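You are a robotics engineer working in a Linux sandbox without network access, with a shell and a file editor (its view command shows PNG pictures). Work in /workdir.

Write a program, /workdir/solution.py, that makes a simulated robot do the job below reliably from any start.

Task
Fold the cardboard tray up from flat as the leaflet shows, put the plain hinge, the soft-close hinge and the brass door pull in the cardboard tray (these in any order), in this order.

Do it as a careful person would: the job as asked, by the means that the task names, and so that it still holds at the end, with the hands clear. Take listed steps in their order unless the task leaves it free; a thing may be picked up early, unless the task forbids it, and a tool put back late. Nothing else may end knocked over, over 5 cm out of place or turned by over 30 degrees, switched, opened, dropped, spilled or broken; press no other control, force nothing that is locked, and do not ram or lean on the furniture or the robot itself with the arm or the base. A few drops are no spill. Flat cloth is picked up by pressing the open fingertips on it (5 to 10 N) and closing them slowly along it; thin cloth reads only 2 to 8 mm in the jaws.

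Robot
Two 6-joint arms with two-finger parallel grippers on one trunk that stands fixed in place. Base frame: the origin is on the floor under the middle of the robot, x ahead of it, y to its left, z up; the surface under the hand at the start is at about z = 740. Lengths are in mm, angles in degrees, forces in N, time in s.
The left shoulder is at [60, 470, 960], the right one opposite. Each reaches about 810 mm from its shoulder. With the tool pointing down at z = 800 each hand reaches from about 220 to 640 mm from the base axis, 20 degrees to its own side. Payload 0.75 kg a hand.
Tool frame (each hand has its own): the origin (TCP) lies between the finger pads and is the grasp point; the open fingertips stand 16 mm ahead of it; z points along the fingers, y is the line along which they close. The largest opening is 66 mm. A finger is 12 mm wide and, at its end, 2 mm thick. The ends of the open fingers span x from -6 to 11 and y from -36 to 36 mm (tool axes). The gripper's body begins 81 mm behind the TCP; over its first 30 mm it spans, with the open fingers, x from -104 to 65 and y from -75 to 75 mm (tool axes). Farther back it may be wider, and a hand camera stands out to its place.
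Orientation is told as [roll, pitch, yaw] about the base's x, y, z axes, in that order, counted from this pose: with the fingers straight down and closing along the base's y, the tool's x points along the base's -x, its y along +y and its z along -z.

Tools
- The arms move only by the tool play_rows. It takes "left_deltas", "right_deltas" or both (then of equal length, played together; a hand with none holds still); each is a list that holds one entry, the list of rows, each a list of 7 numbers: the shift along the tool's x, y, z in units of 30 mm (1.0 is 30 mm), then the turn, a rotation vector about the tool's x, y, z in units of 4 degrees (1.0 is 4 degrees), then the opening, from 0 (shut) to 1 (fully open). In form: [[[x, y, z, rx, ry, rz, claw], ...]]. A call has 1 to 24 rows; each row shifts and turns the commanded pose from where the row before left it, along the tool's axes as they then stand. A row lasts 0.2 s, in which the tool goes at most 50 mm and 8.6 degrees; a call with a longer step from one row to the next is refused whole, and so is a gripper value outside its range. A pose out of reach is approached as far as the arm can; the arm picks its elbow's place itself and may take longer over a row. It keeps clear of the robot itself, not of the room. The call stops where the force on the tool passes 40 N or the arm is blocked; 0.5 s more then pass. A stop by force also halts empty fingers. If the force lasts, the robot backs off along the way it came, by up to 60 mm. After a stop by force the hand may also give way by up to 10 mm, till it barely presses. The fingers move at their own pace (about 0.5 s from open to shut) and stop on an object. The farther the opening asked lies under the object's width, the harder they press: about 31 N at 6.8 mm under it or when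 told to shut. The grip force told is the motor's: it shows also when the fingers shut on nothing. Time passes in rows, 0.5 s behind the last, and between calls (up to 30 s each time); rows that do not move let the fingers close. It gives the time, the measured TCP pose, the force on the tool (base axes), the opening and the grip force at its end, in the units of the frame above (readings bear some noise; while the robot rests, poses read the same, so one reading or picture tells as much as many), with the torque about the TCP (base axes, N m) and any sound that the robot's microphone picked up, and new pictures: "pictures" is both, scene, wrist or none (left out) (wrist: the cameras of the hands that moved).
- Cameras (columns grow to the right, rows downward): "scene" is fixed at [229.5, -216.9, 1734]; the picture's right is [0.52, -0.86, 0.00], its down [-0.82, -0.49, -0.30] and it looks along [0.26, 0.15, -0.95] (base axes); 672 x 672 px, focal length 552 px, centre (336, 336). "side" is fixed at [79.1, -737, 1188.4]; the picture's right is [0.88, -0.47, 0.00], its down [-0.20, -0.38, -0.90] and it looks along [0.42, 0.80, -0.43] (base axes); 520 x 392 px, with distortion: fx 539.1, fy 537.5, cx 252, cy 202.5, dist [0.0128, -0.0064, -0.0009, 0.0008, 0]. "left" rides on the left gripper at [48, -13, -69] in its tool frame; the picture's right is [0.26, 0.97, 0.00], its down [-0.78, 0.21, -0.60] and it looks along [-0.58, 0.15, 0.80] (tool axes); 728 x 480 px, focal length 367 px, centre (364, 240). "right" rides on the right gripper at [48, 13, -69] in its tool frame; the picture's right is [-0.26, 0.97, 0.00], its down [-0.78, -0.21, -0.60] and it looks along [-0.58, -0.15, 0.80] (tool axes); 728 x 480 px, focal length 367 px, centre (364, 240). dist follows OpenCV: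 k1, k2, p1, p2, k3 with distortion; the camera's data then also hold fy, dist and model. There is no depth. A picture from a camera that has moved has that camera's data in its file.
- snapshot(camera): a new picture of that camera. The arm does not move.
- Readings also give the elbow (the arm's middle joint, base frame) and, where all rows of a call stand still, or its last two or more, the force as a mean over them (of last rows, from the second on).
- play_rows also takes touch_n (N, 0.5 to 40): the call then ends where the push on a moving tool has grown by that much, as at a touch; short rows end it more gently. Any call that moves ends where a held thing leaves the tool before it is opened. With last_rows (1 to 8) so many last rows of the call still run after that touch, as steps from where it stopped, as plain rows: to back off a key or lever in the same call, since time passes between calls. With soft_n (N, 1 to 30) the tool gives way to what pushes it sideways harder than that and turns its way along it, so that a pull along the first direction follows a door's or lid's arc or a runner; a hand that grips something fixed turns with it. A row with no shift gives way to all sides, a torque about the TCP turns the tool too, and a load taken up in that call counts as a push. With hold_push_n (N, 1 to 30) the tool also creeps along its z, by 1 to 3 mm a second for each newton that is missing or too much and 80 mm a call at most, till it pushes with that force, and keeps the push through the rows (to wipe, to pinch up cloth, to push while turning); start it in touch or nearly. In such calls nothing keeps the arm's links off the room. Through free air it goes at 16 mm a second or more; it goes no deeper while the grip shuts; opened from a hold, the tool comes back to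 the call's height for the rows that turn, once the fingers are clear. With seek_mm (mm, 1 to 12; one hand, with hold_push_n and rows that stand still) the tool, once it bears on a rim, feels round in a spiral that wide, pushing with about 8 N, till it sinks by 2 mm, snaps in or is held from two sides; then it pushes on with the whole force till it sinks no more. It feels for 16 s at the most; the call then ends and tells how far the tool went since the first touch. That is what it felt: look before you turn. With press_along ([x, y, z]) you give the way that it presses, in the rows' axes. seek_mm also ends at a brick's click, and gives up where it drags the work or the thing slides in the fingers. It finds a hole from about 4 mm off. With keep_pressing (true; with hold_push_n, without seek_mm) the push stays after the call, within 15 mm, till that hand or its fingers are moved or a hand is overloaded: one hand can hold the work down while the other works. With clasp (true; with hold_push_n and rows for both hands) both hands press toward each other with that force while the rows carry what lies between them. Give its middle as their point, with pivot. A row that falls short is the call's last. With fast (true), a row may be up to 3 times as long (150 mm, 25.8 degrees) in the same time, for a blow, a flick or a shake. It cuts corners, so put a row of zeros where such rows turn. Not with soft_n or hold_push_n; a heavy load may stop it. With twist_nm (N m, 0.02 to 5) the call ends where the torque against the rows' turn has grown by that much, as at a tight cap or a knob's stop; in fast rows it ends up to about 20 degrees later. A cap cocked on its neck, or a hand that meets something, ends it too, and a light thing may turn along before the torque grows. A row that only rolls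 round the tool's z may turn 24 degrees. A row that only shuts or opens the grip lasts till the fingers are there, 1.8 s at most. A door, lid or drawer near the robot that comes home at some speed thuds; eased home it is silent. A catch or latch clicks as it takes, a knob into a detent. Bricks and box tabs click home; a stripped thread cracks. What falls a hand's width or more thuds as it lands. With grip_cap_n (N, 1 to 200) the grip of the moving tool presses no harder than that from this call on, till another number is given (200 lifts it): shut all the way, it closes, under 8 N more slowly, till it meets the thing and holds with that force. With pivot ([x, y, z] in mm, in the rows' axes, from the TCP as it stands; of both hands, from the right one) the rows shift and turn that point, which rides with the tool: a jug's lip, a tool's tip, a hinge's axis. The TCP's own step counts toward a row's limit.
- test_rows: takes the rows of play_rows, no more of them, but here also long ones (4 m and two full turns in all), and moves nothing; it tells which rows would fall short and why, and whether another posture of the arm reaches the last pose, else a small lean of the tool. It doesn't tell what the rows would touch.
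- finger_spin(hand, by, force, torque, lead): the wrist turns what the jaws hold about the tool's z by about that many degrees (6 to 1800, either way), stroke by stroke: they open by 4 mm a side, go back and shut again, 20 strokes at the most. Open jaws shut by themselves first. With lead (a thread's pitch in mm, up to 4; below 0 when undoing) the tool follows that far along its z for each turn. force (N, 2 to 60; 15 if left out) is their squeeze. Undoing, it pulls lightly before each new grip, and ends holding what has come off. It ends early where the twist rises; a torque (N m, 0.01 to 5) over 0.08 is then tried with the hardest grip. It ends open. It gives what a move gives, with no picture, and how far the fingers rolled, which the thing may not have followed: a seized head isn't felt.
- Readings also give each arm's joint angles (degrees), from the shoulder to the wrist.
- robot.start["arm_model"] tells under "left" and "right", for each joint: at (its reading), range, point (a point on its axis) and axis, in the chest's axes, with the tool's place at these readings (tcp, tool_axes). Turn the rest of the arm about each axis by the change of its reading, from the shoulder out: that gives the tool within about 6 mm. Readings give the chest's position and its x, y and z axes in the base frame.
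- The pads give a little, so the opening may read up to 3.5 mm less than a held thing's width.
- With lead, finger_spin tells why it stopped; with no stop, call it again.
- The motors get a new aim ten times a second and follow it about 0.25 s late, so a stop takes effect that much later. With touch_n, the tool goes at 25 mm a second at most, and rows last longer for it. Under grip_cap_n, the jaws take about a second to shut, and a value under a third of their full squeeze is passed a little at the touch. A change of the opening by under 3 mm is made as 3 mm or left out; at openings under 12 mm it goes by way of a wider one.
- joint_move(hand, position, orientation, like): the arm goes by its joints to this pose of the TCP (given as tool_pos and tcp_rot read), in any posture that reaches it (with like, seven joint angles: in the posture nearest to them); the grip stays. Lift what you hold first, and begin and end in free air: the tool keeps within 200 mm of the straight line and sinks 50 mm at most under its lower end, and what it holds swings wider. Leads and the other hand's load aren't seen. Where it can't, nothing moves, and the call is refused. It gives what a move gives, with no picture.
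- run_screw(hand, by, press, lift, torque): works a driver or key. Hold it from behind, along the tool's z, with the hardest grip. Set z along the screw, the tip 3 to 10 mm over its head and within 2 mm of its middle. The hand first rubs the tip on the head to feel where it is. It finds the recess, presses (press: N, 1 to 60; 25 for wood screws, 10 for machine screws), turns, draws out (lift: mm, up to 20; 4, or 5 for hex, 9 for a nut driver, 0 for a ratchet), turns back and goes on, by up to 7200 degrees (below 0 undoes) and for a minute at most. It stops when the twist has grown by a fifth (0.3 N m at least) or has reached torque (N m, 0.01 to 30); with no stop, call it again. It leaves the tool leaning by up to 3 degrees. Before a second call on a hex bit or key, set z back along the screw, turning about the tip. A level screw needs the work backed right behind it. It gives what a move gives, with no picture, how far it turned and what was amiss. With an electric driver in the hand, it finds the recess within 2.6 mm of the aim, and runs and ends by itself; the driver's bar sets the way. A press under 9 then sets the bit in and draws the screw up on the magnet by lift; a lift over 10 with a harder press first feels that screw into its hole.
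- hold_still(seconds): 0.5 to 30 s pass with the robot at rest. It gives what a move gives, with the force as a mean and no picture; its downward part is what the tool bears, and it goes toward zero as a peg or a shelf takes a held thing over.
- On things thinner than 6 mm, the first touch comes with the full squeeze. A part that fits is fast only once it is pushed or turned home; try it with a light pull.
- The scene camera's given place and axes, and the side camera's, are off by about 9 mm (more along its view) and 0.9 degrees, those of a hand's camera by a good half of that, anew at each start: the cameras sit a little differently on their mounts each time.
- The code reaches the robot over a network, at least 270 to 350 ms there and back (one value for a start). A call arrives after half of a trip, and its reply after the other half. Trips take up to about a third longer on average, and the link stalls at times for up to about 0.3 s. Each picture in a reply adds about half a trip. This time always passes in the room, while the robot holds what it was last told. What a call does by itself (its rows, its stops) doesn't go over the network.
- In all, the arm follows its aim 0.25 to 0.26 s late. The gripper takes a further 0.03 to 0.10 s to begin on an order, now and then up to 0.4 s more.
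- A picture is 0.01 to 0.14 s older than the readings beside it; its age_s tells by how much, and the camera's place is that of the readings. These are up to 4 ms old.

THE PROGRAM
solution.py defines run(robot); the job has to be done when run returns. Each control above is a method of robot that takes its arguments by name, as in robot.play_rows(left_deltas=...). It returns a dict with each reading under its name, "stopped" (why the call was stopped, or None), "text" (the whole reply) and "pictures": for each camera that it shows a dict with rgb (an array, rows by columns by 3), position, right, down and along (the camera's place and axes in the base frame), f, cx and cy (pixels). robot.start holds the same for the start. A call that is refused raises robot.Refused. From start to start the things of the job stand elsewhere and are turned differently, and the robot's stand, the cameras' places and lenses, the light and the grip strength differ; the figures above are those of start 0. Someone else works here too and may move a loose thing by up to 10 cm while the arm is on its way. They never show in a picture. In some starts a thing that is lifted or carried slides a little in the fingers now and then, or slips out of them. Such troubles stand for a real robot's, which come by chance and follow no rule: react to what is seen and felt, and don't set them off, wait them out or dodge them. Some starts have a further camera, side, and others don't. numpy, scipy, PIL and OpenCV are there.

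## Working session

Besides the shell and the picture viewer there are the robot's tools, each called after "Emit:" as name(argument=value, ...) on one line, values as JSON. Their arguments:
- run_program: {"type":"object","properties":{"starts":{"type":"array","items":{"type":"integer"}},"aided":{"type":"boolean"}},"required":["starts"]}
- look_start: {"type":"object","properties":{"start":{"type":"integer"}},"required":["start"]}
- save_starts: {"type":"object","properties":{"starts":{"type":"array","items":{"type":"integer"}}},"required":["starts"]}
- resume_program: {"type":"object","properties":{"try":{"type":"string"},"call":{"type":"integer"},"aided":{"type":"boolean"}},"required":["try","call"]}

Start 0 reads:
t: 0.0
left_tool_pos: [276.7, 82.2, 1050.1]
left_tcp_rot: [0.8, 0.6, -0.3]
left_ft_force: [-0.2, 0.5, -0.7]
left_ft_torque: [0.02, -0.03, -0.01]
left_finger_gap: 66.1
left_finger_force: 0.1
left_joint angles: [60.7, 17.8, 0.0, 68.0, 0.2, 95.2, 60.5]
left_elbow: [133.0, 341.0, 1227.1]
right_tool_pos: [307.6, -174.1, 1066.5]
right_tcp_rot: [-0.5, 0.5, 0.1]
right_ft_force: [0.7, 0.8, 0.7]
right_ft_torque: [-0.02, 0.04, 0.01]
right_finger_gap: 66.1
right_finger_force: 0.1
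right_joint angles: [50.0, 5.7, 0.0, 81.8, 0.1, 93.3, 49.8]
right_elbow: [116.9, -401.9, 1252.8]
chest position: [0.1, 0.1, 960.0]
chest axes: [[1.0, -0.0004, 0.0], [0.0004, 1.0, 0.0], [0.0, 0.0, 1.0]]
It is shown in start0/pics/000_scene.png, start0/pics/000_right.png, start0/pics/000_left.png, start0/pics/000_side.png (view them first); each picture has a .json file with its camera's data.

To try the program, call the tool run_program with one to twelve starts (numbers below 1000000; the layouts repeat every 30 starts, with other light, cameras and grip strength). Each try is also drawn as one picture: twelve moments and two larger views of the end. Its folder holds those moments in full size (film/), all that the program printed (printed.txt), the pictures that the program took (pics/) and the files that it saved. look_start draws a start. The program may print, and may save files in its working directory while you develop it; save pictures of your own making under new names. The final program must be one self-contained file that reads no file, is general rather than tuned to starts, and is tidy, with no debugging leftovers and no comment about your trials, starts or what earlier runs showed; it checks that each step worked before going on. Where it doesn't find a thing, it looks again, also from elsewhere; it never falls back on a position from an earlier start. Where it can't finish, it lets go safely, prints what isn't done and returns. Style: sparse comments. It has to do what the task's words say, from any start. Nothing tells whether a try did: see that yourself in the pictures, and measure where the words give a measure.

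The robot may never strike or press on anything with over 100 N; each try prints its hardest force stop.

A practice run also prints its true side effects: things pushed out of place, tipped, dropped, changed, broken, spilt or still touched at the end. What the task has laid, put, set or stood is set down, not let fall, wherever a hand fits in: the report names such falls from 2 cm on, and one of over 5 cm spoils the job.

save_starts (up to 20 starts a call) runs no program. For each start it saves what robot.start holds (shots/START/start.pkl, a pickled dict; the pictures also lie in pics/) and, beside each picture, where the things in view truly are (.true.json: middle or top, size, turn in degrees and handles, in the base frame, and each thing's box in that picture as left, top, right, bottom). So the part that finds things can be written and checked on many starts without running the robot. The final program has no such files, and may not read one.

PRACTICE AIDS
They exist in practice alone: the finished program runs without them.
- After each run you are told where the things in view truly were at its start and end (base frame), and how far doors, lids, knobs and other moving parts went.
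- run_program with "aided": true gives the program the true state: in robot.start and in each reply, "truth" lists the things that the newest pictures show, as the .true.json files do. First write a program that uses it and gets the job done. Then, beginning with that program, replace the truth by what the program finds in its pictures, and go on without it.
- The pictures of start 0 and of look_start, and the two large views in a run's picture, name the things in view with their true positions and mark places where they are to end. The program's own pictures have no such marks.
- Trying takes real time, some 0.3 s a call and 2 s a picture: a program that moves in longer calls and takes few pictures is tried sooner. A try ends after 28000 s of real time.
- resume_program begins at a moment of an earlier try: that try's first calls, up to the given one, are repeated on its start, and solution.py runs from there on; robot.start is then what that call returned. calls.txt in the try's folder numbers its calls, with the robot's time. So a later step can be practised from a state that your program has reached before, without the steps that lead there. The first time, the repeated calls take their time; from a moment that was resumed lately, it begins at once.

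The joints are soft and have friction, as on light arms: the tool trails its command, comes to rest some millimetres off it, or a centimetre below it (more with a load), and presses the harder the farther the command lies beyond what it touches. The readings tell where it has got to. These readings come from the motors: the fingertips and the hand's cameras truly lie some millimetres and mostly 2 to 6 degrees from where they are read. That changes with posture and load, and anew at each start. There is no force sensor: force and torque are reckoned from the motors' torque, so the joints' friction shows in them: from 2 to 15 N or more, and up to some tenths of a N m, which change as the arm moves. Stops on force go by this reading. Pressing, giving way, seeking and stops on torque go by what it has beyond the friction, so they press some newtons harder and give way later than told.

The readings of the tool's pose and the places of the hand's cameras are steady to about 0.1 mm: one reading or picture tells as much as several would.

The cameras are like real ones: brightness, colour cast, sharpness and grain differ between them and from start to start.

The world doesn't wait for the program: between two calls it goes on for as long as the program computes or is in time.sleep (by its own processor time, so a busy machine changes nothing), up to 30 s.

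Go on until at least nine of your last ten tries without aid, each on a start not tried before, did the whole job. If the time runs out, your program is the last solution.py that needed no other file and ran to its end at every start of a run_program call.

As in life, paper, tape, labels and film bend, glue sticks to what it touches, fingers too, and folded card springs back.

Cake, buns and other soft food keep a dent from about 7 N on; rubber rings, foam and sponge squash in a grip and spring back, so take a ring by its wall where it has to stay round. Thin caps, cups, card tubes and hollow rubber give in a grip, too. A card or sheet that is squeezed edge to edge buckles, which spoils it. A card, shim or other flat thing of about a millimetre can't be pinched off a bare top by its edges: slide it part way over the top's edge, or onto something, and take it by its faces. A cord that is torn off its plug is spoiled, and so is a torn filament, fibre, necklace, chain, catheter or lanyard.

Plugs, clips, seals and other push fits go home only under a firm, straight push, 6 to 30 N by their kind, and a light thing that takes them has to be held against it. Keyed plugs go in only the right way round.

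```bash
cd /workdir; ls -laR . | head -50; nproc; free -g; python3 -c "import numpy, scipy, cv2, PIL; print(numpy.__version__, scipy.__version__, cv2.__version__, PIL.__version__)"; for f in start0/pics/*.json; do echo $f; cat $f; echo; done
```

```text
.:
total 16
drwxr-xr-x  4 agent agent 4096 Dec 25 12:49 .
drwxr-xr-x 22 root  root  4096 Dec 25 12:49 ..
drwxr-xr-x  2 agent agent 4096 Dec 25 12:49 pics
drwxr-xr-x  3 agent agent 4096 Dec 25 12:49 start0

./pics:
total 8
drwxr-xr-x 2 agent agent 4096 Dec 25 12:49 .
drwxr-xr-x 4 agent agent 4096 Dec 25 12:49 ..

./start0:
total 12
drwxr-xr-x 3 agent agent 4096 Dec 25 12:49 .
drwxr-xr-x 4 agent agent 4096 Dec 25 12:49 ..
drwxr-xr-x 2 agent agent 4096 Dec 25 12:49 pics

./start0/pics:
total 2016
drwxr-xr-x 2 agent agent   4096 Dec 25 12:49 .
drwxr-xr-x 3 agent agent   4096 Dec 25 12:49 ..
-rw-r--r-- 1 agent agent    195 Jan  1  1970 000_left.json
-rw-r--r-- 1 agent agent 555404 Jan  1  1970 000_left.png
-rw-r--r-- 1 agent agent    199 Jan  1  1970 000_right.json
-rw-r--r-- 1 agent agent 437079 Jan  1  1970 000_right.png
-rw-r--r-- 1 agent agent    196 Jan  1  1970 000_scene.json
-rw-r--r-- 1 agent agent 691523 Jan  1  1970 000_scene.png
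-rw-r--r-- 1 agent agent    274 Jan  1  1970 000_side.json
-rw-r--r-- 1 agent agent 350509 Jan  1  1970 000_side.png
2
               total        used        free      shared  buff/cache   available
Mem:               3           0           3           0           0           3
Swap:              0           0           0
2.3.5 1.16.1 4.12.0 12.3.0
start0/pics/000_left.json
{"position": [228.7, 69.1, 1120.2], "right": [-0.2514, 0.9678, 0.0138], "down": [0.7826, 0.1948, 0.5913], "along": [0.5696, 0.1595, -0.8063], "f": 366.7, "cx": 364.0, "cy": 240.0, "age_s": 0.039}
start0/pics/000_right.json
{"position": [260.0, -160.2, 1137.0], "right": [0.2539, 0.9672, -0.0113], "down": [0.7811, -0.1981, 0.5922], "along": [0.5705, -0.1592, -0.8058], "f": 366.7, "cx": 364.0, "cy": 240.0, "age_s": 0.028}
start0/pics/000_scene.json
{"position": [229.5, -216.9, 1734.0], "right": [0.5169, -0.856, 0.0], "down": [-0.8168, -0.4932, -0.2991], "along": [0.2561, 0.1546, -0.9542], "f": 551.9, "cx": 336.0, "cy": 336.0, "age_s": 0.054}
start0/pics/000_side.json
{"position": [79.1, -737.0, 1188.4], "right": [0.8842, -0.4671, 0.0], "down": [-0.2028, -0.3839, -0.9009], "along": [0.4208, 0.7965, -0.4341], "f": 539.1, "cx": 252.0, "cy": 202.5, "fy": 537.5, "dist": [0.0128, -0.0064, -0.0009, 0.0008, 0], "model": "radial", "age_s": 0.04}
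```

View /workdir/start0/pics/000_scene.png

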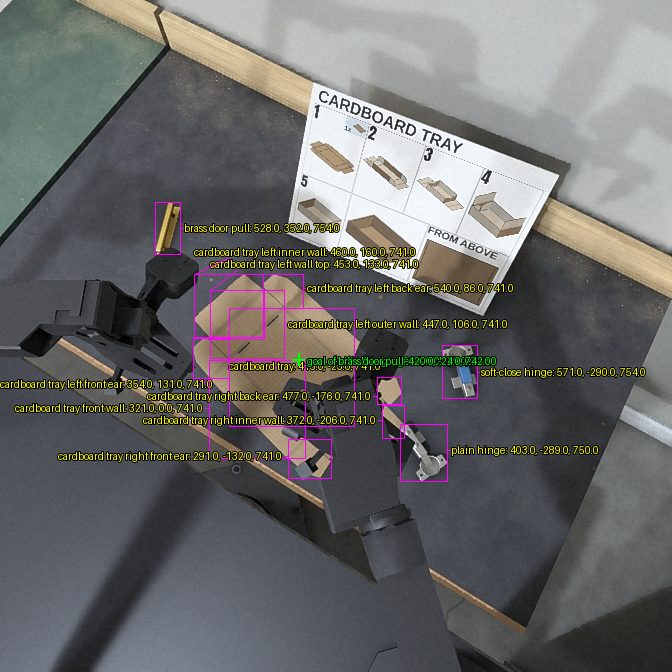

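View /workdir/start0/pics/000_right.png

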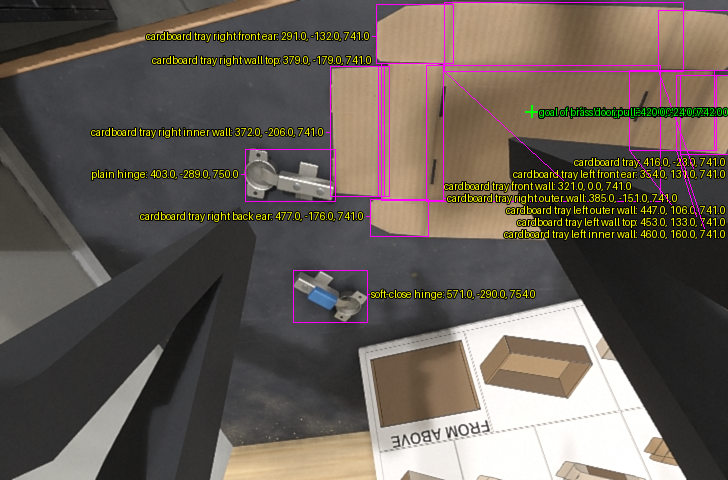

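View /workdir/start0/pics/000_left.png

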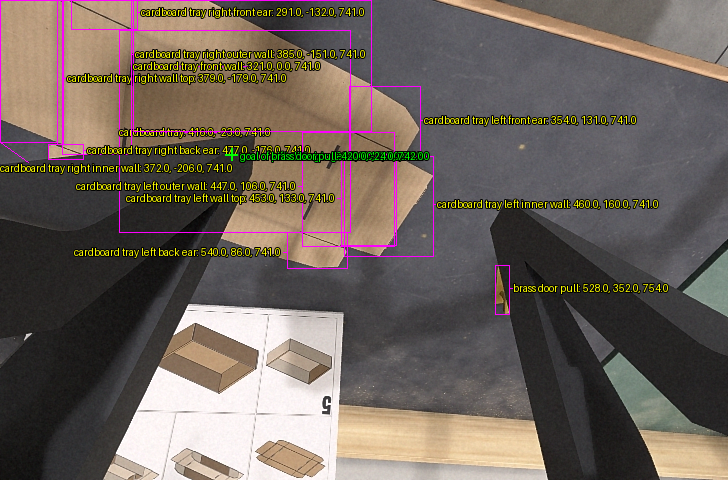

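View /workdir/start0/pics/000_side.png

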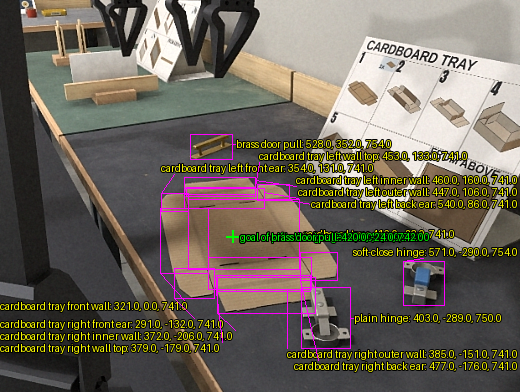

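Emit:
save_starts(starts=[0,1,2,3,4,5,6,7,8,9,10,11,12,13,14,15,16,17,18,19])

```text
shots/0: start.pkl, pics/000_scene.true.json, pics/000_right.true.json, pics/000_left.true.json, pics/000_side.true.json
shots/1: start.pkl, pics/000_scene.true.json, pics/000_right.true.json, pics/000_left.true.json, pics/000_side.true.json
shots/2: start.pkl, pics/000_scene.true.json, pics/000_right.true.json, pics/000_left.true.json, pics/000_side.true.json
shots/3: start.pkl, pics/000_scene.true.json, pics/000_right.true.json, pics/000_left.true.json, pics/000_side.true.json
shots/4: start.pkl, pics/000_scene.true.json, pics/000_right.true.json, pics/000_left.true.json, pics/000_side.true.json
shots/5: start.pkl, pics/000_scene.true.json, pics/000_right.true.json, pics/000_left.true.json, pics/000_side.true.json
shots/6: start.pkl, pics/000_scene.true.json, pics/000_right.true.json, pics/000_left.true.json, pics/000_side.true.json
shots/7: start.pkl, pics/000_scene.true.json, pics/000_right.true.json, pics/000_left.true.json, pics/000_side.true.json
shots/8: start.pkl, pics/000_scene.true.json, pics/000_right.true.json, pics/000_left.true.json, pics/000_side.true.json
shots/9: start.pkl, pics/000_scene.true.json, pics/000_right.true.json, pics/000_left.true.json, pics/000_side.true.json
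shots/10: start.pkl, pics/000_scene.true.json, pics/000_right.true.json, pics/000_left.true.json, pics/000_side.true.json
shots/11: start.pkl, pics/000_scene.true.json, pics/000_right.true.json, pics/000_left.true.json, pics/000_side.true.json
shots/12: start.pkl, pics/000_scene.true.json, pics/000_right.true.json, pics/000_left.true.json, pics/000_side.true.json
shots/13: start.pkl, pics/000_scene.true.json, pics/000_right.true.json, pics/000_left.true.json, pics/000_side.true.json
shots/14: start.pkl, pics/000_scene.true.json, pics/000_right.true.json, pics/000_left.true.json, pics/000_side.true.json
shots/15: start.pkl, pics/000_scene.true.json, pics/000_right.true.json, pics/000_left.true.json, pics/000_side.true.json
shots/16: start.pkl, pics/000_scene.true.json, pics/000_right.true.json, pics/000_left.true.json, pics/000_side.true.json
shots/17: start.pkl, pics/000_scene.true.json, pics/000_right.true.json, pics/000_left.true.json, pics/000_side.true.json
shots/18: start.pkl, pics/000_scene.true.json, pics/000_right.true.json, pics/000_left.true.json, pics/000_side.true.json
shots/19: start.pkl, pics/000_scene.true.json, pics/000_right.true.json, pics/000_left.true.json, pics/000_side.true.json
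```

Emit:
save_starts(starts=[20,21,22,23,24,25,26,27,28,29])

```text
shots/20: start.pkl, pics/000_scene.true.json, pics/000_right.true.json, pics/000_left.true.json, pics/000_side.true.json
shots/21: start.pkl, pics/000_scene.true.json, pics/000_right.true.json, pics/000_left.true.json, pics/000_side.true.json
shots/22: start.pkl, pics/000_scene.true.json, pics/000_right.true.json, pics/000_left.true.json, pics/000_side.true.json
shots/23: start.pkl, pics/000_scene.true.json, pics/000_right.true.json, pics/000_left.true.json, pics/000_side.true.json
shots/24: start.pkl, pics/000_scene.true.json, pics/000_right.true.json, pics/000_left.true.json, pics/000_side.true.json
shots/25: start.pkl, pics/000_scene.true.json, pics/000_right.true.json, pics/000_left.true.json, pics/000_side.true.json
shots/26: start.pkl, pics/000_scene.true.json, pics/000_right.true.json, pics/000_left.true.json, pics/000_side.true.json
shots/27: start.pkl, pics/000_scene.true.json, pics/000_right.true.json, pics/000_left.true.json, pics/000_side.true.json
shots/28: start.pkl, pics/000_scene.true.json, pics/000_right.true.json, pics/000_left.true.json, pics/000_side.true.json
shots/29: start.pkl, pics/000_scene.true.json, pics/000_right.true.json, pics/000_left.true.json, pics/000_side.true.json
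```

```bash
cd /workdir; ls shots/0 shots/0/pics; cat shots/0/pics/000_scene.true.json; echo; python3 -c "
import pickle
s=pickle.load(open('shots/0/start.pkl','rb'))
for k,v in s.items():
    if k=='pictures':
        for c,p in v.items(): print(c,{a:(b if a!='rgb' else b.shape) for a,b in p.items()})
    else: print(k,':',v)
"
```

```text
shots/0:
pics
start.pkl

shots/0/pics:
000_left.json
000_left.png
000_left.true.json
000_right.json
000_right.png
000_right.true.json
000_scene.json
000_scene.png
000_scene.true.json
000_side.json
000_side.png
000_side.true.json
{"time_s": 0.0, "things": [{"name": "cardboard tray", "centre": [416.0, -23.0, 741.0], "size": [211.0, 142.0, 2.0], "yaw": -103.0, "tilt": 0, "foot_top_z": [740.0, 742.0], "box": [229, 308, 354, 426]}, {"name": "plain hinge", "centre": [403.0, -289.0, 750.0], "size": [100.0, 56.0, 21.0], "yaw": 65.0, "tilt": 0, "foot_top_z": [740.0, 761.0], "box": [400, 424, 447, 481]}, {"name": "cardboard tray inside", "top": [420.0, -24.0, 742.0], "size": [172.0, 116.0], "yaw": -103.0}, {"name": "soft-close hinge", "centre": [571.0, -290.0, 754.0], "size": [100.0, 56.0, 28.0], "yaw": -138.0, "tilt": 0, "foot_top_z": [740.0, 768.0], "box": [442, 345, 477, 398]}, {"name": "brass door pull", "centre": [528.0, 352.0, 754.0], "size": [120.0, 22.0, 28.0], "yaw": 22.0, "tilt": 0, "foot_top_z": [740.0, 768.0], "box": [155, 202, 180, 254]}, {"name": "cardboard tray left front ear", "centre": [354.0, 131.0, 741.0], "handles": [[365.0, 156.0, 741.0]], "moves": "turns", "axis": [0.97, -0.23, 0.0], "pivot": [345.0, 100.0, 741.0], "now": 0.0, "shut_open": [90.0, 0.0], "box": [193, 338, 229, 378]}, {"name": "cardboard tray front wall", "centre": [321.0, 0.0, 741.0], "moves": "turns", "axis": [0.23, 0.97, 0.0], "pivot": [347.0, -6.0, 741.0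], "now": 0.0, "shut_open": [90.0, 0.0], "box": [209, 360, 305, 458]}, {"name": "cardboard tray right front ear", "centre": [291.0, -132.0, 741.0], "handles": [[289.0, -159.0, 741.0]], "moves": "turns", "axis": [-0.97, 0.23, 0.0], "pivot": [297.0, -101.0, 741.0], "now": 0.0, "shut_open": [90.0, 0.0], "box": [288, 439, 331, 478]}, {"name": "cardboard tray right inner wall", "centre": [372.0, -206.0, 741.0], "handles": [[368.0, -223.0, 741.0]], "moves": "turns", "axis": [-0.97, 0.23, 0.0], "pivot": [378.0, -181.0, 741.0], "now": 0.0, "shut_open": [90.0, 0.0], "box": [382, 405, 404, 438]}, {"name": "cardboard tray right wall top", "centre": [379.0, -179.0, 741.0], "moves": "turns", "axis": [-0.97, 0.23, 0.0], "pivot": [379.0, -176.0, 741.0], "now": 0.0, "shut_open": [90.0, 0.0]}, {"name": "cardboard tray right outer wall", "centre": [385.0, -151.0, 741.0], "moves": "turns", "axis": [-0.97, 0.23, 0.0], "pivot": [391.0, -126.0, 741.0], "now": 0.0, "shut_open": [90.0, 0.0]}, {"name": "cardboard tray left outer wall", "centre": [447.0, 106.0, 741.0], "moves": "turns", "axis": [0.97, -0.23, 0.0], "pivot": [441.0, 80.0, 741.0], "now": 0.0, "shut_open": [90.0, 0.0], "box": [210, 290, 284, 358]}, {"name": "cardboard tray left wall top", "centre": [453.0, 133.0, 741.0], "moves": "turns", "axis": [0.97, -0.23, 0.0], "pivot": [453.0, 131.0, 741.0], "now": 0.0, "shut_open": [90.0, 0.0], "box": [210, 290, 264, 339]}, {"name": "cardboard tray left inner wall", "centre": [460.0, 160.0, 741.0], "handles": [[464.0, 178.0, 741.0]], "moves": "turns", "axis": [0.97, -0.23, 0.0], "pivot": [454.0, 135.0, 741.0], "now": 0.0, "shut_open": [90.0, 0.0], "box": [194, 274, 263, 337]}, {"name": "cardboard tray right back ear", "centre": [477.0, -176.0, 741.0], "handles": [[467.0, -202.0, 741.0]], "moves":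 "turns", "axis": [-0.97, 0.23, 0.0], "pivot": [487.0, -146.0, 741.0], "now": 0.0, "shut_open": [90.0, 0.0], "box": [377, 377, 401, 404]}, {"name": "cardboard tray left back ear", "centre": [540.0, 86.0, 741.0], "handles": [[543.0, 114.0, 741.0]], "moves": "turns", "axis": [0.97, -0.23, 0.0], "pivot": [535.0, 55.0, 741.0], "now": 0.0, "shut_open": [90.0, 0.0], "box": [263, 274, 303, 308]}]}
stopped : None
text : t: 0.0
left_tool_pos: [276.7, 82.2, 1050.1]
left_tcp_rot: [0.8, 0.6, -0.3]
left_ft_force: [-0.2, 0.5, -0.7]
left_ft_torque: [0.02, -0.03, -0.01]
left_finger_gap: 66.1
left_finger_force: 0.1
left_joint angles: [60.7, 17.8, 0.0, 68.0, 0.2, 95.2, 60.5]
left_elbow: [133.0, 341.0, 1227.1]
right_tool_pos: [307.6, -174.1, 1066.5]
right_tcp_rot: [-0.5, 0.5, 0.1]
right_ft_force: [0.7, 0.8, 0.7]
right_ft_torque: [-0.02, 0.04, 0.01]
right_finger_gap: 66.1
right_finger_force: 0.1
right_joint angles: [50.0, 5.7, 0.0, 81.8, 0.1, 93.3, 49.8]
right_elbow: [116.9, -401.9, 1252.8]
chest position: [0.1, 0.1, 960.0]
chest axes: [[1.0, -0.0004, 0.0], [0.0004, 1.0, 0.0], [0.0, 0.0, 1.0]]
t : 0.0
left_tool_pos : [276.7, 82.2, 1050.1]
left_tcp_rot : [0.8, 0.6, -0.3]
left_ft_force : [-0.2, 0.5, -0.7]
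left_ft_torque : [0.02, -0.03, -0.01]
left_finger_gap : 66.1
left_finger_force : 0.1
left_joint angles : [60.7, 17.8, 0.0, 68.0, 0.2, 95.2, 60.5]
left_elbow : [133.0, 341.0, 1227.1]
right_tool_pos : [307.6, -174.1, 1066.5]
right_tcp_rot : [-0.5, 0.5, 0.1]
right_ft_force : [0.7, 0.8, 0.7]
right_ft_torque : [-0.02, 0.04, 0.01]
right_finger_gap : 66.1
right_finger_force : 0.1
right_joint angles : [50.0, 5.7, 0.0, 81.8, 0.1, 93.3, 49.8]
right_elbow : [116.9, -401.9, 1252.8]
chest position : [0.1, 0.1, 960.0]
chest axes : [[1.0, -0.0004, 0.0], [0.0004, 1.0, 0.0], [0.0, 0.0, 1.0]]
scene {'position': array([ 229.5, -216.9, 1734. ]), 'right': array([ 0.5169, -0.856 ,  0.    ]), 'down': array([-0.8168, -0.4932, -0.2991]), 'along': array([ 0.2561,  0.1546, -0.9542]), 'f': 551.9, 'cx': 336.0, 'cy': 336.0, 'age_s': 0.054, 'rgb': (672, 672, 3)}
right {'position': array([ 260. , -160.2, 1137. ]), 'right': array([ 0.2539,  0.9672, -0.0113]), 'down': array([ 0.7811, -0.1981,  0.5922]), 'along': array([ 0.5705, -0.1592, -0.8058]), 'f': 366.7, 'cx': 364.0, 'cy': 240.0, 'age_s': 0.028, 'rgb': (480, 728, 3)}
left {'position': array([ 228.7,   69.1, 1120.2]), 'right': array([-0.2514,  0.9678,  0.0138]), 'down': array([0.7826, 0.1948, 0.5913]), 'along': array([ 0.5696,  0.1595, -0.8063]), 'f': 366.7, 'cx': 364.0, 'cy': 240.0, 'age_s': 0.039, 'rgb': (480, 728, 3)}
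side {'position': array([  79.1, -737. , 1188.4]), 'right': array([ 0.8842, -0.4671,  0.    ]), 'down': array([-0.2028, -0.3839, -0.9009]), 'along': array([ 0.4208,  0.7965, -0.4341]), 'f': 539.1, 'cx': 252.0, 'cy': 202.5, 'fy': 537.5, 'dist': array([ 0.0128, -0.0064, -0.0009,  0.0008,  0.    ]), 'model': 'radial', 'age_s': 0.04, 'rgb': (392, 520, 3)}
arm_model : {'left': {'at': [60.74, 17.78, 0.0, 67.96, 0.18, 95.24, 60.48], 'range': [[-175.0, 175.0], [-104.0, 70.0], [0.0, 0.0], [2.0, 178.0], [-175.0, 175.0], [-105.0, 126.0], [-175.0, 175.0]], 'point': [[60.0, 470.0, -48.0], [60.0, 470.0, 0.0], [60.0, 470.0, 0.0], [132.5, 340.6, 267.5], [230.0, 166.6, 282.4], [278.7, 79.6, 289.8], [277.5, 81.0, 185.1]], 'axis': [[0.0, 0.0, -1.0], [0.8724, 0.4887, 0.0], [0.0, 0.0, 0.0], [0.8724, 0.4887, 0.0], [-0.4874, 0.87, -0.0744], [0.8725, 0.4885, -0.0031], [0.011, -0.0133, 0.9999]], 'slides': [False, False, False, False, False, False, False], 'tcp': [276.6, 82.3, 90.1], 'tool_axes': [[-0.9999, 0.004, 0.0103], [0.0042, 0.9999, 0.0132], [-0.0102, 0.0133, -0.9999]]}, 'right': {'at': [50.04, 5.66, 0.0, 81.77, 0.12, 93.27, 49.83], 'range': [[-175.0, 175.0], [-104.0, 70.0], [0.0, 0.0], [2.0, 178.0], [-175.0, 175.0], [-105.0, 126.0], [-175.0, 175.0]], 'point': [[60.0, -470.0, -48.1], [60.0, -470.0, 0.0], [60.0, -470.0, 0.0], [117.1, -401.9, 292.7], [245.4, -248.8, 301.6], [309.6, -172.2, 306.1], [308.6, -173.0, 201.4]], 'axis': [[0.0, 0.0, 1.0], [-0.7665, 0.6423, 0.0], [0.0, 0.0, 0.0], [-0.7665, 0.6423, 0.0], [0.6416, 0.7657, 0.0449], [-0.7665, 0.6422, 0.0021], [-0.0094, -0.0079, -0.9999]], 'slides': [False, False, False, False, False, False, False], 'tcp': [307.8, -173.8, 106.4], 'tool_axes': [[-1.0, -0.003, 0.0086], [-0.0031, 1.0, -0.0079], [-0.0086, -0.0079, -0.9999]]}}
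```

```bash
cd /workdir; mkdir -p dev; cat > dev/truth.py <<'EOF'
import json,glob,numpy as np
def load(s):
    T={}
    for f in sorted(glob.glob(f'/workdir/shots/{s}/pics/*.true.json')):
        for t in json.load(open(f))['things']:
            T.setdefault(t['name'],t)
    return T
if __name__=='__main__':
    import pickle
    for s in range(30):
        T=load(s)
        st=pickle.load(open(f'/workdir/shots/{s}/start.pkl','rb'))
        print(s, list(st['pictures']), st['left_tool_pos'], st['right_tool_pos'], st['chest position'])
        for n,t in T.items():
            if 'size' in t: print('   ',n,t.get('centre',t.get('top')),t['size'],t['yaw'],t.get('tilt'),t.get('foot_top_z'))
EOF
python3 dev/truth.py
```

```text
0 ['scene', 'right', 'left', 'side'] [276.7, 82.2, 1050.1] [307.6, -174.1, 1066.5] [0.1, 0.1, 960.0]
    cardboard tray [416.0, -23.0, 741.0] [211.0, 142.0, 2.0] -103.0 0 [740.0, 742.0]
    plain hinge [403.0, -289.0, 750.0] [100.0, 56.0, 21.0] 65.0 0 [740.0, 761.0]
    cardboard tray inside [420.0, -24.0, 742.0] [172.0, 116.0] -103.0 None None
    soft-close hinge [571.0, -290.0, 754.0] [100.0, 56.0, 28.0] -138.0 0 [740.0, 768.0]
    brass door pull [528.0, 352.0, 754.0] [120.0, 22.0, 28.0] 22.0 0 [740.0, 768.0]
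1 ['scene', 'right', 'left', 'side'] [343.0, 81.9, 1033.9] [318.6, -152.5, 1063.4] [0.0, 0.1, 960.1]
    cardboard tray [416.0, 42.0, 741.0] [211.0, 142.0, 2.0] -79.0 0 [740.0, 742.0]
    plain hinge [298.0, -306.0, 750.0] [100.0, 56.0, 21.0] 155.0 0 [740.0, 761.0]
    cardboard tray inside [420.0, 42.0, 742.0] [172.0, 116.0] -79.0 None None
    soft-close hinge [452.0, -349.0, 754.0] [100.0, 56.0, 28.0] -64.0 0 [740.0, 768.0]
    brass door pull [434.0, 341.0, 754.0] [120.0, 22.0, 28.0] 94.0 0 [740.0, 768.0]
2 ['scene', 'right', 'left', 'side'] [335.1, 110.4, 1036.1] [317.5, -153.6, 1053.7] [0.0, 0.0, 960.0]
    cardboard tray [515.0, -40.0, 741.0] [211.0, 142.0, 2.0] 101.0 0 [740.0, 742.0]
    plain hinge [373.0, -331.0, 750.0] [100.0, 56.0, 21.0] 75.0 0 [740.0, 761.0]
    cardboard tray inside [512.0, -41.0, 742.0] [172.0, 116.0] 101.0 None None
    soft-close hinge [575.0, -315.0, 754.0] [100.0, 56.0, 28.0] 1.0 0 [740.0, 768.0]
    brass door pull [573.0, 327.0, 754.0] [120.0, 22.0, 28.0] 43.0 0 [740.0, 768.0]
3 ['scene', 'right', 'left', 'side'] [342.1, 83.3, 1025.9] [364.2, -315.4, 1029.9] [-0.2, -0.1, 960.0]
    cardboard tray [445.0, -77.0, 741.0] [211.0, 142.0, 2.0] 98.0 0 [740.0, 742.0]
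    plain hinge [303.0, -306.0, 750.0] [100.0, 56.0, 21.0] 20.0 0 [740.0, 761.0]
    cardboard tray inside [441.0, -77.0, 742.0] [172.0, 116.0] 98.0 None None
    soft-close hinge [433.0, -369.0, 754.0] [100.0, 56.0, 28.0] 58.0 0 [740.0, 768.0]
    brass door pull [439.0, 362.0, 754.0] [120.0, 22.0, 28.0] 7.0 0 [740.0, 768.0]
4 ['scene', 'right', 'left', 'side'] [278.4, 78.1, 1059.6] [364.2, -203.6, 1000.1] [0.1, 0.1, 959.9]
    cardboard tray [442.0, 4.0, 741.0] [211.0, 142.0, 2.0] 70.0 0 [740.0, 742.0]
    plain hinge [467.0, -430.0, 750.0] [100.0, 56.0, 21.0] -179.0 0 [740.0, 761.0]
    cardboard tray inside [439.0, 5.0, 742.0] [172.0, 116.0] 70.0 None None
    soft-close hinge [501.0, -318.0, 754.0] [100.0, 56.0, 28.0] -95.0 0 [740.0, 768.0]
    brass door pull [507.0, 392.0, 754.0] [120.0, 22.0, 28.0] 13.0 0 [740.0, 768.0]
5 ['scene', 'right', 'left', 'side'] [320.9, 147.2, 1054.1] [371.4, -189.0, 1011.2] [0.1, -0.1, 960.1]
    cardboard tray [465.0, 70.0, 741.0] [211.0, 142.0, 2.0] -110.0 0 [740.0, 742.0]
    plain hinge [408.0, -274.0, 750.0] [100.0, 56.0, 21.0] -69.0 0 [740.0, 761.0]
    cardboard tray inside [469.0, 69.0, 742.0] [172.0, 116.0] -110.0 None None
    soft-close hinge [527.0, -347.0, 754.0] [100.0, 56.0, 28.0] 103.0 0 [740.0, 768.0]
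    brass door pull [671.0, 287.0, 754.0] [120.0, 22.0, 28.0] -3.0 0 [740.0, 768.0]
6 ['scene', 'right', 'left', 'side'] [334.9, 109.8, 1007.0] [263.6, -118.1, 1073.5] [-0.0, -0.1, 960.1]
    cardboard tray [512.0, -14.0, 741.0] [211.0, 142.0, 2.0] -82.0 0 [740.0, 742.0]
    plain hinge [412.0, -295.0, 750.0] [100.0, 56.0, 21.0] 66.0 0 [740.0, 761.0]
    cardboard tray inside [516.0, -14.0, 742.0] [172.0, 116.0] -82.0 None None
    soft-close hinge [614.0, -300.0, 754.0] [100.0, 56.0, 28.0] -84.0 0 [740.0, 768.0]
    brass door pull [405.0, 382.0, 754.0] [120.0, 22.0, 28.0] 28.0 0 [740.0, 768.0]
7 ['scene', 'right', 'left', 'side'] [331.9, 120.0, 983.7] [397.4, -230.6, 1013.7] [-0.0, 0.0, 960.2]
    cardboard tray [424.0, -13.0, 741.0] [211.0, 142.0, 2.0] 55.0 0 [740.0, 742.0]
    plain hinge [392.0, -236.0, 750.0] [100.0, 56.0, 21.0] -177.0 0 [740.0, 761.0]
    cardboard tray inside [420.0, -10.0, 742.0] [172.0, 116.0] 55.0 None None
    soft-close hinge [577.0, -264.0, 754.0] [100.0, 56.0, 28.0] -3.0 0 [740.0, 768.0]
    brass door pull [368.0, 292.0, 754.0] [120.0, 22.0, 28.0] 2.0 0 [740.0, 768.0]
8 ['scene', 'right', 'left', 'side'] [330.2, 123.1, 981.0] [364.2, -203.6, 994.5] [0.0, 0.1, 960.0]
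    cardboard tray [438.0, 51.0, 741.0] [211.0, 142.0, 2.0] -77.0 0 [740.0, 742.0]
    plain hinge [400.0, -253.0, 750.0] [100.0, 56.0, 21.0] 96.0 0 [740.0, 761.0]
    cardboard tray inside [442.0, 52.0, 742.0] [172.0, 116.0] -77.0 None None
    soft-close hinge [614.0, -283.0, 754.0] [100.0, 56.0, 28.0] 128.0 0 [740.0, 768.0]
    brass door pull [404.0, 340.0, 754.0] [120.0, 22.0, 28.0] 113.0 0 [740.0, 768.0]
9 ['scene', 'right', 'left', 'side'] [337.4, 100.7, 989.1] [427.5, -242.8, 978.6] [-0.2, -0.1, 960.1]
    cardboard tray [485.0, -56.0, 741.0] [211.0, 142.0, 2.0] -97.0 0 [740.0, 742.0]
    plain hinge [404.0, -314.0, 750.0] [100.0, 56.0, 21.0] 106.0 0 [740.0, 761.0]
    cardboard tray inside [489.0, -56.0, 742.0] [172.0, 116.0] -97.0 None None
    soft-close hinge [590.0, -456.0, 754.0] [100.0, 56.0, 28.0] -97.0 0 [740.0, 768.0]
    brass door pull [584.0, 318.0, 754.0] [120.0, 22.0, 28.0] -104.0 0 [740.0, 768.0]
10 ['scene', 'right', 'left', 'side'] [332.8, 117.2, 1022.4] [365.7, -201.0, 1043.9] [-0.0, 0.1, 959.8]
    cardboard tray [421.0, -18.0, 741.0] [211.0, 142.0, 2.0] -83.0 0 [740.0, 742.0]
    plain hinge [400.0, -309.0, 750.0] [100.0, 56.0, 21.0] 83.0 0 [740.0, 761.0]
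    cardboard tray inside [425.0, -18.0, 742.0] [172.0, 116.0] -83.0 None None
    soft-close hinge [519.0, -251.0, 754.0] [100.0, 56.0, 28.0] -6.0 0 [740.0, 768.0]
    brass door pull [385.0, 341.0, 754.0] [120.0, 22.0, 28.0] 47.0 0 [740.0, 768.0]
11 ['scene', 'right', 'left', 'side'] [393.7, 135.4, 969.8] [325.8, -134.9, 1002.7] [0.0, -0.1, 960.1]
    cardboard tray [435.0, 85.0, 741.0] [211.0, 142.0, 2.0] 57.0 0 [740.0, 742.0]
    plain hinge [460.0, -278.0, 750.0] [100.0, 56.0, 21.0] -52.0 0 [740.0, 761.0]
    cardboard tray inside [432.0, 87.0, 742.0] [172.0, 116.0] 57.0 None None
    soft-close hinge [572.0, -342.0, 754.0] [100.0, 56.0, 28.0] 76.0 0 [740.0, 768.0]
    brass door pull [294.0, 345.0, 754.0] [120.0, 22.0, 28.0] 63.0 0 [740.0, 768.0]
12 ['scene', 'right', 'left', 'side'] [346.8, 60.9, 1009.4] [411.8, -368.5, 1041.9] [-0.0, -0.0, 960.0]
    cardboard tray [404.0, -126.0, 741.0] [211.0, 142.0, 2.0] -103.0 0 [740.0, 742.0]
    plain hinge [360.0, -323.0, 752.0] [100.0, 56.0, 21.0] -50.0 0 [742.0, 763.0]
    cardboard tray inside [408.0, -127.0, 742.0] [172.0, 116.0] -103.0 None None
    soft-close hinge [599.0, -327.0, 754.0] [100.0, 56.0, 28.0] 67.0 0 [740.0, 768.0]
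    brass door pull [635.0, 371.0, 754.0] [120.0, 22.0, 28.0] 81.0 0 [740.0, 768.0]
13 ['scene', 'right', 'left', 'side'] [352.6, 10.8, 1016.2] [419.4, -319.4, 989.1] [0.0, -0.1, 960.0]
    cardboard tray [437.0, -127.0, 741.0] [211.0, 142.0, 2.0] -84.0 0 [740.0, 742.0]
    plain hinge [429.0, -455.0, 750.0] [100.0, 56.0, 21.0] 140.0 0 [740.0, 761.0]
    cardboard tray inside [441.0, -127.0, 742.0] [172.0, 116.0] -84.0 None None
    soft-close hinge [579.0, -336.0, 754.0] [100.0, 56.0, 28.0] -42.0 0 [740.0, 768.0]
    brass door pull [669.0, 255.0, 754.0] [120.0, 22.0, 28.0] -111.0 0 [740.0, 768.0]
14 ['scene', 'right', 'left', 'side'] [283.5, 52.5, 1069.3] [393.9, -272.6, 976.2] [-0.1, 0.1, 960.0]
    cardboard tray [388.0, -56.0, 741.0] [211.0, 142.0, 2.0] -88.0 0 [740.0, 742.0]
    plain hinge [418.0, -345.0, 750.0] [100.0, 56.0, 21.0] 84.0 0 [740.0, 761.0]
    cardboard tray inside [392.0, -56.0, 742.0] [172.0, 116.0] -88.0 None None
    soft-close hinge [547.0, -290.0, 754.0] [100.0, 56.0, 28.0] -54.0 0 [740.0, 768.0]
    brass door pull [334.0, 304.0, 754.0] [120.0, 22.0, 28.0] 118.0 0 [740.0, 768.0]
15 ['scene', 'right', 'left', 'side'] [388.0, 222.7, 1016.1] [346.5, -64.8, 1019.7] [0.1, -0.1, 959.9]
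    cardboard tray [384.0, 147.0, 741.0] [211.0, 142.0, 2.0] -97.0 0 [740.0, 742.0]
    plain hinge [303.0, -202.0, 750.0] [100.0, 56.0, 21.0] -58.0 0 [740.0, 761.0]
    cardboard tray inside [388.0, 146.0, 742.0] [172.0, 116.0] -97.0 None None
    soft-close hinge [564.0, -251.0, 754.0] [100.0, 56.0, 28.0] -73.0 0 [740.0, 768.0]
    brass door pull [248.0, 351.0, 754.0] [120.0, 22.0, 28.0] -65.0 0 [740.0, 768.0]
16 ['scene', 'right', 'left', 'side'] [274.2, 90.3, 1064.1] [372.1, -188.4, 1008.9] [0.1, -0.1, 960.0]
    cardboard tray [499.0, 50.0, 741.0] [211.0, 142.0, 2.0] 70.0 0 [740.0, 742.0]
    plain hinge [457.0, -346.0, 750.0] [100.0, 56.0, 21.0] -137.0 0 [740.0, 761.0]
    cardboard tray inside [495.0, 52.0, 742.0] [172.0, 116.0] 70.0 None None
    soft-close hinge [634.0, -267.0, 754.0] [100.0, 56.0, 28.0] -138.0 0 [740.0, 768.0]
    brass door pull [406.0, 280.0, 754.0] [120.0, 22.0, 28.0] -169.0 0 [740.0, 768.0]
17 ['scene', 'right', 'left', 'side'] [385.0, 246.0, 969.8] [337.7, -101.0, 1024.7] [0.1, 0.0, 960.0]
    cardboard tray [415.0, 132.0, 741.0] [211.0, 142.0, 2.0] -122.0 0 [740.0, 742.0]
    plain hinge [258.0, -238.0, 750.0] [100.0, 56.0, 21.0] -175.0 0 [740.0, 761.0]
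    cardboard tray inside [418.0, 130.0, 742.0] [172.0, 116.0] -122.0 None None
    soft-close hinge [502.0, -236.0, 754.0] [100.0, 56.0, 28.0] -107.0 0 [740.0, 768.0]
    brass door pull [259.0, 342.0, 754.0] [120.0, 22.0, 28.0] 136.0 0 [740.0, 768.0]
18 ['scene', 'right', 'left', 'side'] [337.3, 102.7, 997.5] [387.5, -152.6, 982.0] [0.1, 0.0, 960.2]
    cardboard tray [444.0, -6.0, 741.0] [211.0, 142.0, 2.0] -80.0 0 [740.0, 742.0]
    plain hinge [343.0, -306.0, 750.0] [100.0, 56.0, 21.0] -1.0 0 [740.0, 761.0]
    cardboard tray inside [448.0, -5.0, 742.0] [172.0, 116.0] -80.0 None None
    soft-close hinge [554.0, -272.0, 754.0] [100.0, 56.0, 28.0] -169.0 0 [740.0, 768.0]
    brass door pull [368.0, 429.0, 754.0] [120.0, 22.0, 28.0] -5.0 0 [740.0, 768.0]
19 ['scene', 'right', 'left', 'side'] [347.4, 55.7, 983.6] [385.7, -270.3, 1076.3] [-0.2, -0.0, 960.0]
    cardboard tray [371.0, -11.0, 741.0] [211.0, 142.0, 2.0] 64.0 0 [740.0, 742.0]
    plain hinge [360.0, -417.0, 750.0] [100.0, 56.0, 21.0] 34.0 0 [740.0, 761.0]
    cardboard tray inside [367.0, -9.0, 742.0] [172.0, 116.0] 64.0 None None
    soft-close hinge [420.0, -280.0, 754.0] [100.0, 56.0, 28.0] 67.0 0 [740.0, 768.0]
    brass door pull [370.0, 339.0, 754.0] [120.0, 22.0, 28.0] -144.0 0 [740.0, 768.0]
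20 ['scene', 'right', 'left', 'side'] [281.8, 63.4, 1067.7] [365.1, -289.0, 1038.6] [0.0, -0.1, 960.1]
    cardboard tray [414.0, 4.0, 741.0] [211.0, 142.0, 2.0] -128.0 0 [740.0, 742.0]
    plain hinge [403.0, -423.0, 750.0] [100.0, 56.0, 21.0] -154.0 0 [740.0, 761.0]
    cardboard tray inside [417.0, 2.0, 742.0] [172.0, 116.0] -128.0 None None
    soft-close hinge [494.0, -300.0, 754.0] [100.0, 56.0, 28.0] -158.0 0 [740.0, 768.0]
    brass door pull [345.0, 301.0, 754.0] [120.0, 22.0, 28.0] 3.0 0 [740.0, 768.0]
21 ['scene', 'right', 'left', 'side'] [395.6, 229.5, 1009.6] [341.3, -85.6, 1006.3] [0.0, -0.0, 960.0]
    cardboard tray [496.0, 96.0, 741.0] [211.0, 142.0, 2.0] -119.0 0 [740.0, 742.0]
    plain hinge [406.0, -265.0, 750.0] [100.0, 56.0, 21.0] -105.0 0 [740.0, 761.0]
    cardboard tray inside [499.0, 94.0, 742.0] [172.0, 116.0] -119.0 None None
    soft-close hinge [649.0, -162.0, 754.0] [100.0, 56.0, 28.0] 89.0 0 [740.0, 768.0]
    brass door pull [368.0, 345.0, 754.0] [120.0, 22.0, 28.0] -32.0 0 [740.0, 768.0]
22 ['scene', 'right', 'left', 'side'] [267.9, 109.0, 1065.6] [392.0, -255.4, 1062.1] [0.1, 0.1, 960.0]
    cardboard tray [393.0, -15.0, 741.0] [211.0, 142.0, 2.0] 68.0 0 [740.0, 742.0]
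    plain hinge [352.0, -278.0, 750.0] [100.0, 56.0, 21.0] 134.0 0 [740.0, 761.0]
    cardboard tray inside [390.0, -13.0, 742.0] [172.0, 116.0] 68.0 None None
    soft-close hinge [601.0, -301.0, 754.0] [100.0, 56.0, 28.0] -18.0 0 [740.0, 768.0]
    brass door pull [345.0, 375.0, 754.0] [120.0, 22.0, 28.0] -136.0 0 [740.0, 768.0]
23 ['scene', 'right', 'left', 'side'] [331.1, 123.3, 1011.2] [320.4, -148.3, 1040.5] [-0.0, -0.1, 960.0]
    cardboard tray [482.0, 45.0, 741.0] [211.0, 142.0, 2.0] 69.0 0 [740.0, 742.0]
    plain hinge [408.0, -333.0, 750.0] [100.0, 56.0, 21.0] 156.0 0 [740.0, 761.0]
    cardboard tray inside [478.0, 46.0, 742.0] [172.0, 116.0] 69.0 None None
    soft-close hinge [542.0, -381.0, 754.0] [100.0, 56.0, 28.0] -155.0 0 [740.0, 768.0]
    brass door pull [402.0, 422.0, 754.0] [120.0, 22.0, 28.0] 15.0 0 [740.0, 768.0]
24 ['scene', 'right', 'left', 'side'] [339.4, 94.2, 973.7] [364.9, -201.3, 1044.9] [0.1, 0.0, 960.0]
    cardboard tray [489.0, -72.0, 741.0] [211.0, 142.0, 2.0] -92.0 0 [740.0, 742.0]
    plain hinge [467.0, -331.0, 750.0] [100.0, 56.0, 21.0] 129.0 0 [740.0, 761.0]
    cardboard tray inside [493.0, -73.0, 742.0] [172.0, 116.0] -92.0 None None
    soft-close hinge [722.0, -201.0, 754.0] [100.0, 56.0, 28.0] 41.0 0 [740.0, 768.0]
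    brass door pull [439.0, 322.0, 754.0] [120.0, 22.0, 28.0] -58.0 0 [740.0, 768.0]
25 ['scene', 'right', 'left', 'side'] [327.3, 132.3, 1015.9] [378.5, -175.6, 995.1] [0.2, 0.0, 960.0]
    cardboard tray [505.0, 27.0, 741.0] [211.0, 142.0, 2.0] -87.0 0 [740.0, 742.0]
    plain hinge [422.0, -342.0, 750.0] [100.0, 56.0, 21.0] 73.0 0 [740.0, 761.0]
    cardboard tray inside [509.0, 28.0, 742.0] [172.0, 116.0] -87.0 None None
    soft-close hinge [578.0, -353.0, 754.0] [100.0, 56.0, 28.0] 36.0 0 [740.0, 768.0]
    brass door pull [541.0, 306.0, 754.0] [120.0, 22.0, 28.0] -169.0 0 [740.0, 768.0]
26 ['scene', 'right', 'left', 'side'] [287.0, 21.6, 1070.0] [357.9, -366.6, 1021.6] [-0.1, -0.1, 959.9]
    cardboard tray [368.0, -124.0, 741.0] [211.0, 142.0, 2.0] 100.0 0 [740.0, 742.0]
    plain hinge [417.0, -429.0, 750.0] [100.0, 56.0, 21.0] 133.0 0 [740.0, 761.0]
    cardboard tray inside [364.0, -125.0, 742.0] [172.0, 116.0] 100.0 None None
    soft-close hinge [616.0, -349.0, 754.0] [100.0, 56.0, 28.0] 18.0 0 [740.0, 768.0]
    brass door pull [561.0, 311.0, 754.0] [120.0, 22.0, 28.0] 139.0 0 [740.0, 768.0]
27 ['scene', 'right', 'left', 'side'] [281.6, 62.7, 1056.0] [427.2, -299.1, 971.2] [0.1, 0.3, 960.0]
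    cardboard tray [426.0, -88.0, 741.0] [211.0, 142.0, 2.0] 105.0 0 [740.0, 742.0]
    plain hinge [349.0, -348.0, 750.0] [100.0, 56.0, 21.0] -56.0 0 [740.0, 761.0]
    cardboard tray inside [422.0, -89.0, 742.0] [172.0, 116.0] 105.0 None None
    soft-close hinge [532.0, -454.0, 754.0] [100.0, 56.0, 28.0] 99.0 0 [740.0, 768.0]
    brass door pull [477.0, 390.0, 754.0] [120.0, 22.0, 28.0] 2.0 0 [740.0, 768.0]
28 ['scene', 'right', 'left', 'side'] [339.5, 95.0, 976.4] [316.4, -156.8, 1073.3] [0.1, -0.1, 960.1]
    cardboard tray [504.0, 21.0, 741.0] [211.0, 142.0, 2.0] 82.0 0 [740.0, 742.0]
    plain hinge [319.0, -236.0, 750.0] [100.0, 56.0, 21.0] 180.0 0 [740.0, 761.0]
    cardboard tray inside [500.0, 22.0, 742.0] [172.0, 116.0] 82.0 None None
    soft-close hinge [600.0, -259.0, 754.0] [100.0, 56.0, 28.0] -127.0 0 [740.0, 768.0]
    brass door pull [414.0, 286.0, 754.0] [120.0, 22.0, 28.0] -178.0 0 [740.0, 768.0]
29 ['scene', 'right', 'left', 'side'] [336.6, 104.2, 1009.4] [322.3, -143.8, 998.1] [0.1, -0.0, 960.0]
    cardboard tray [422.0, 8.0, 741.0] [211.0, 142.0, 2.0] -76.0 0 [740.0, 742.0]
    plain hinge [465.0, -287.0, 750.0] [100.0, 56.0, 21.0] 74.0 0 [740.0, 761.0]
    cardboard tray inside [426.0, 9.0, 742.0] [172.0, 116.0] -76.0 None None
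    soft-close hinge [575.0, -320.0, 754.0] [100.0, 56.0, 28.0] 84.0 0 [740.0, 768.0]
    brass door pull [360.0, 385.0, 754.0] [120.0, 22.0, 28.0] 105.0 0 [740.0, 768.0]
```

```bash
cd /workdir; cat > dev/mont.py <<'EOF'
import pickle,numpy as np,cv2,sys
from PIL import Image
ims=[]
for s in range(30):
    st=pickle.load(open(f'/workdir/shots/{s}/start.pkl','rb'))
    im=st['pictures']['scene']['rgb'].copy()
    im=cv2.resize(im,(448,448),interpolation=cv2.INTER_AREA)
    cv2.putText(im,str(s),(5,25),0,0.9,(255,255,0),2)
    ims.append(im)
for k in range(3):
    sub=ims[k*12:(k+1)*12]
    while len(sub)<12: sub.append(np.zeros_like(ims[0]))
    M=np.vstack([np.hstack(sub[i*4:(i+1)*4]) for i in range(3)])
    Image.fromarray(M).save(f'/workdir/dev/m{k}.png')
EOF
python3 dev/mont.py
```

```text
(no output)
```

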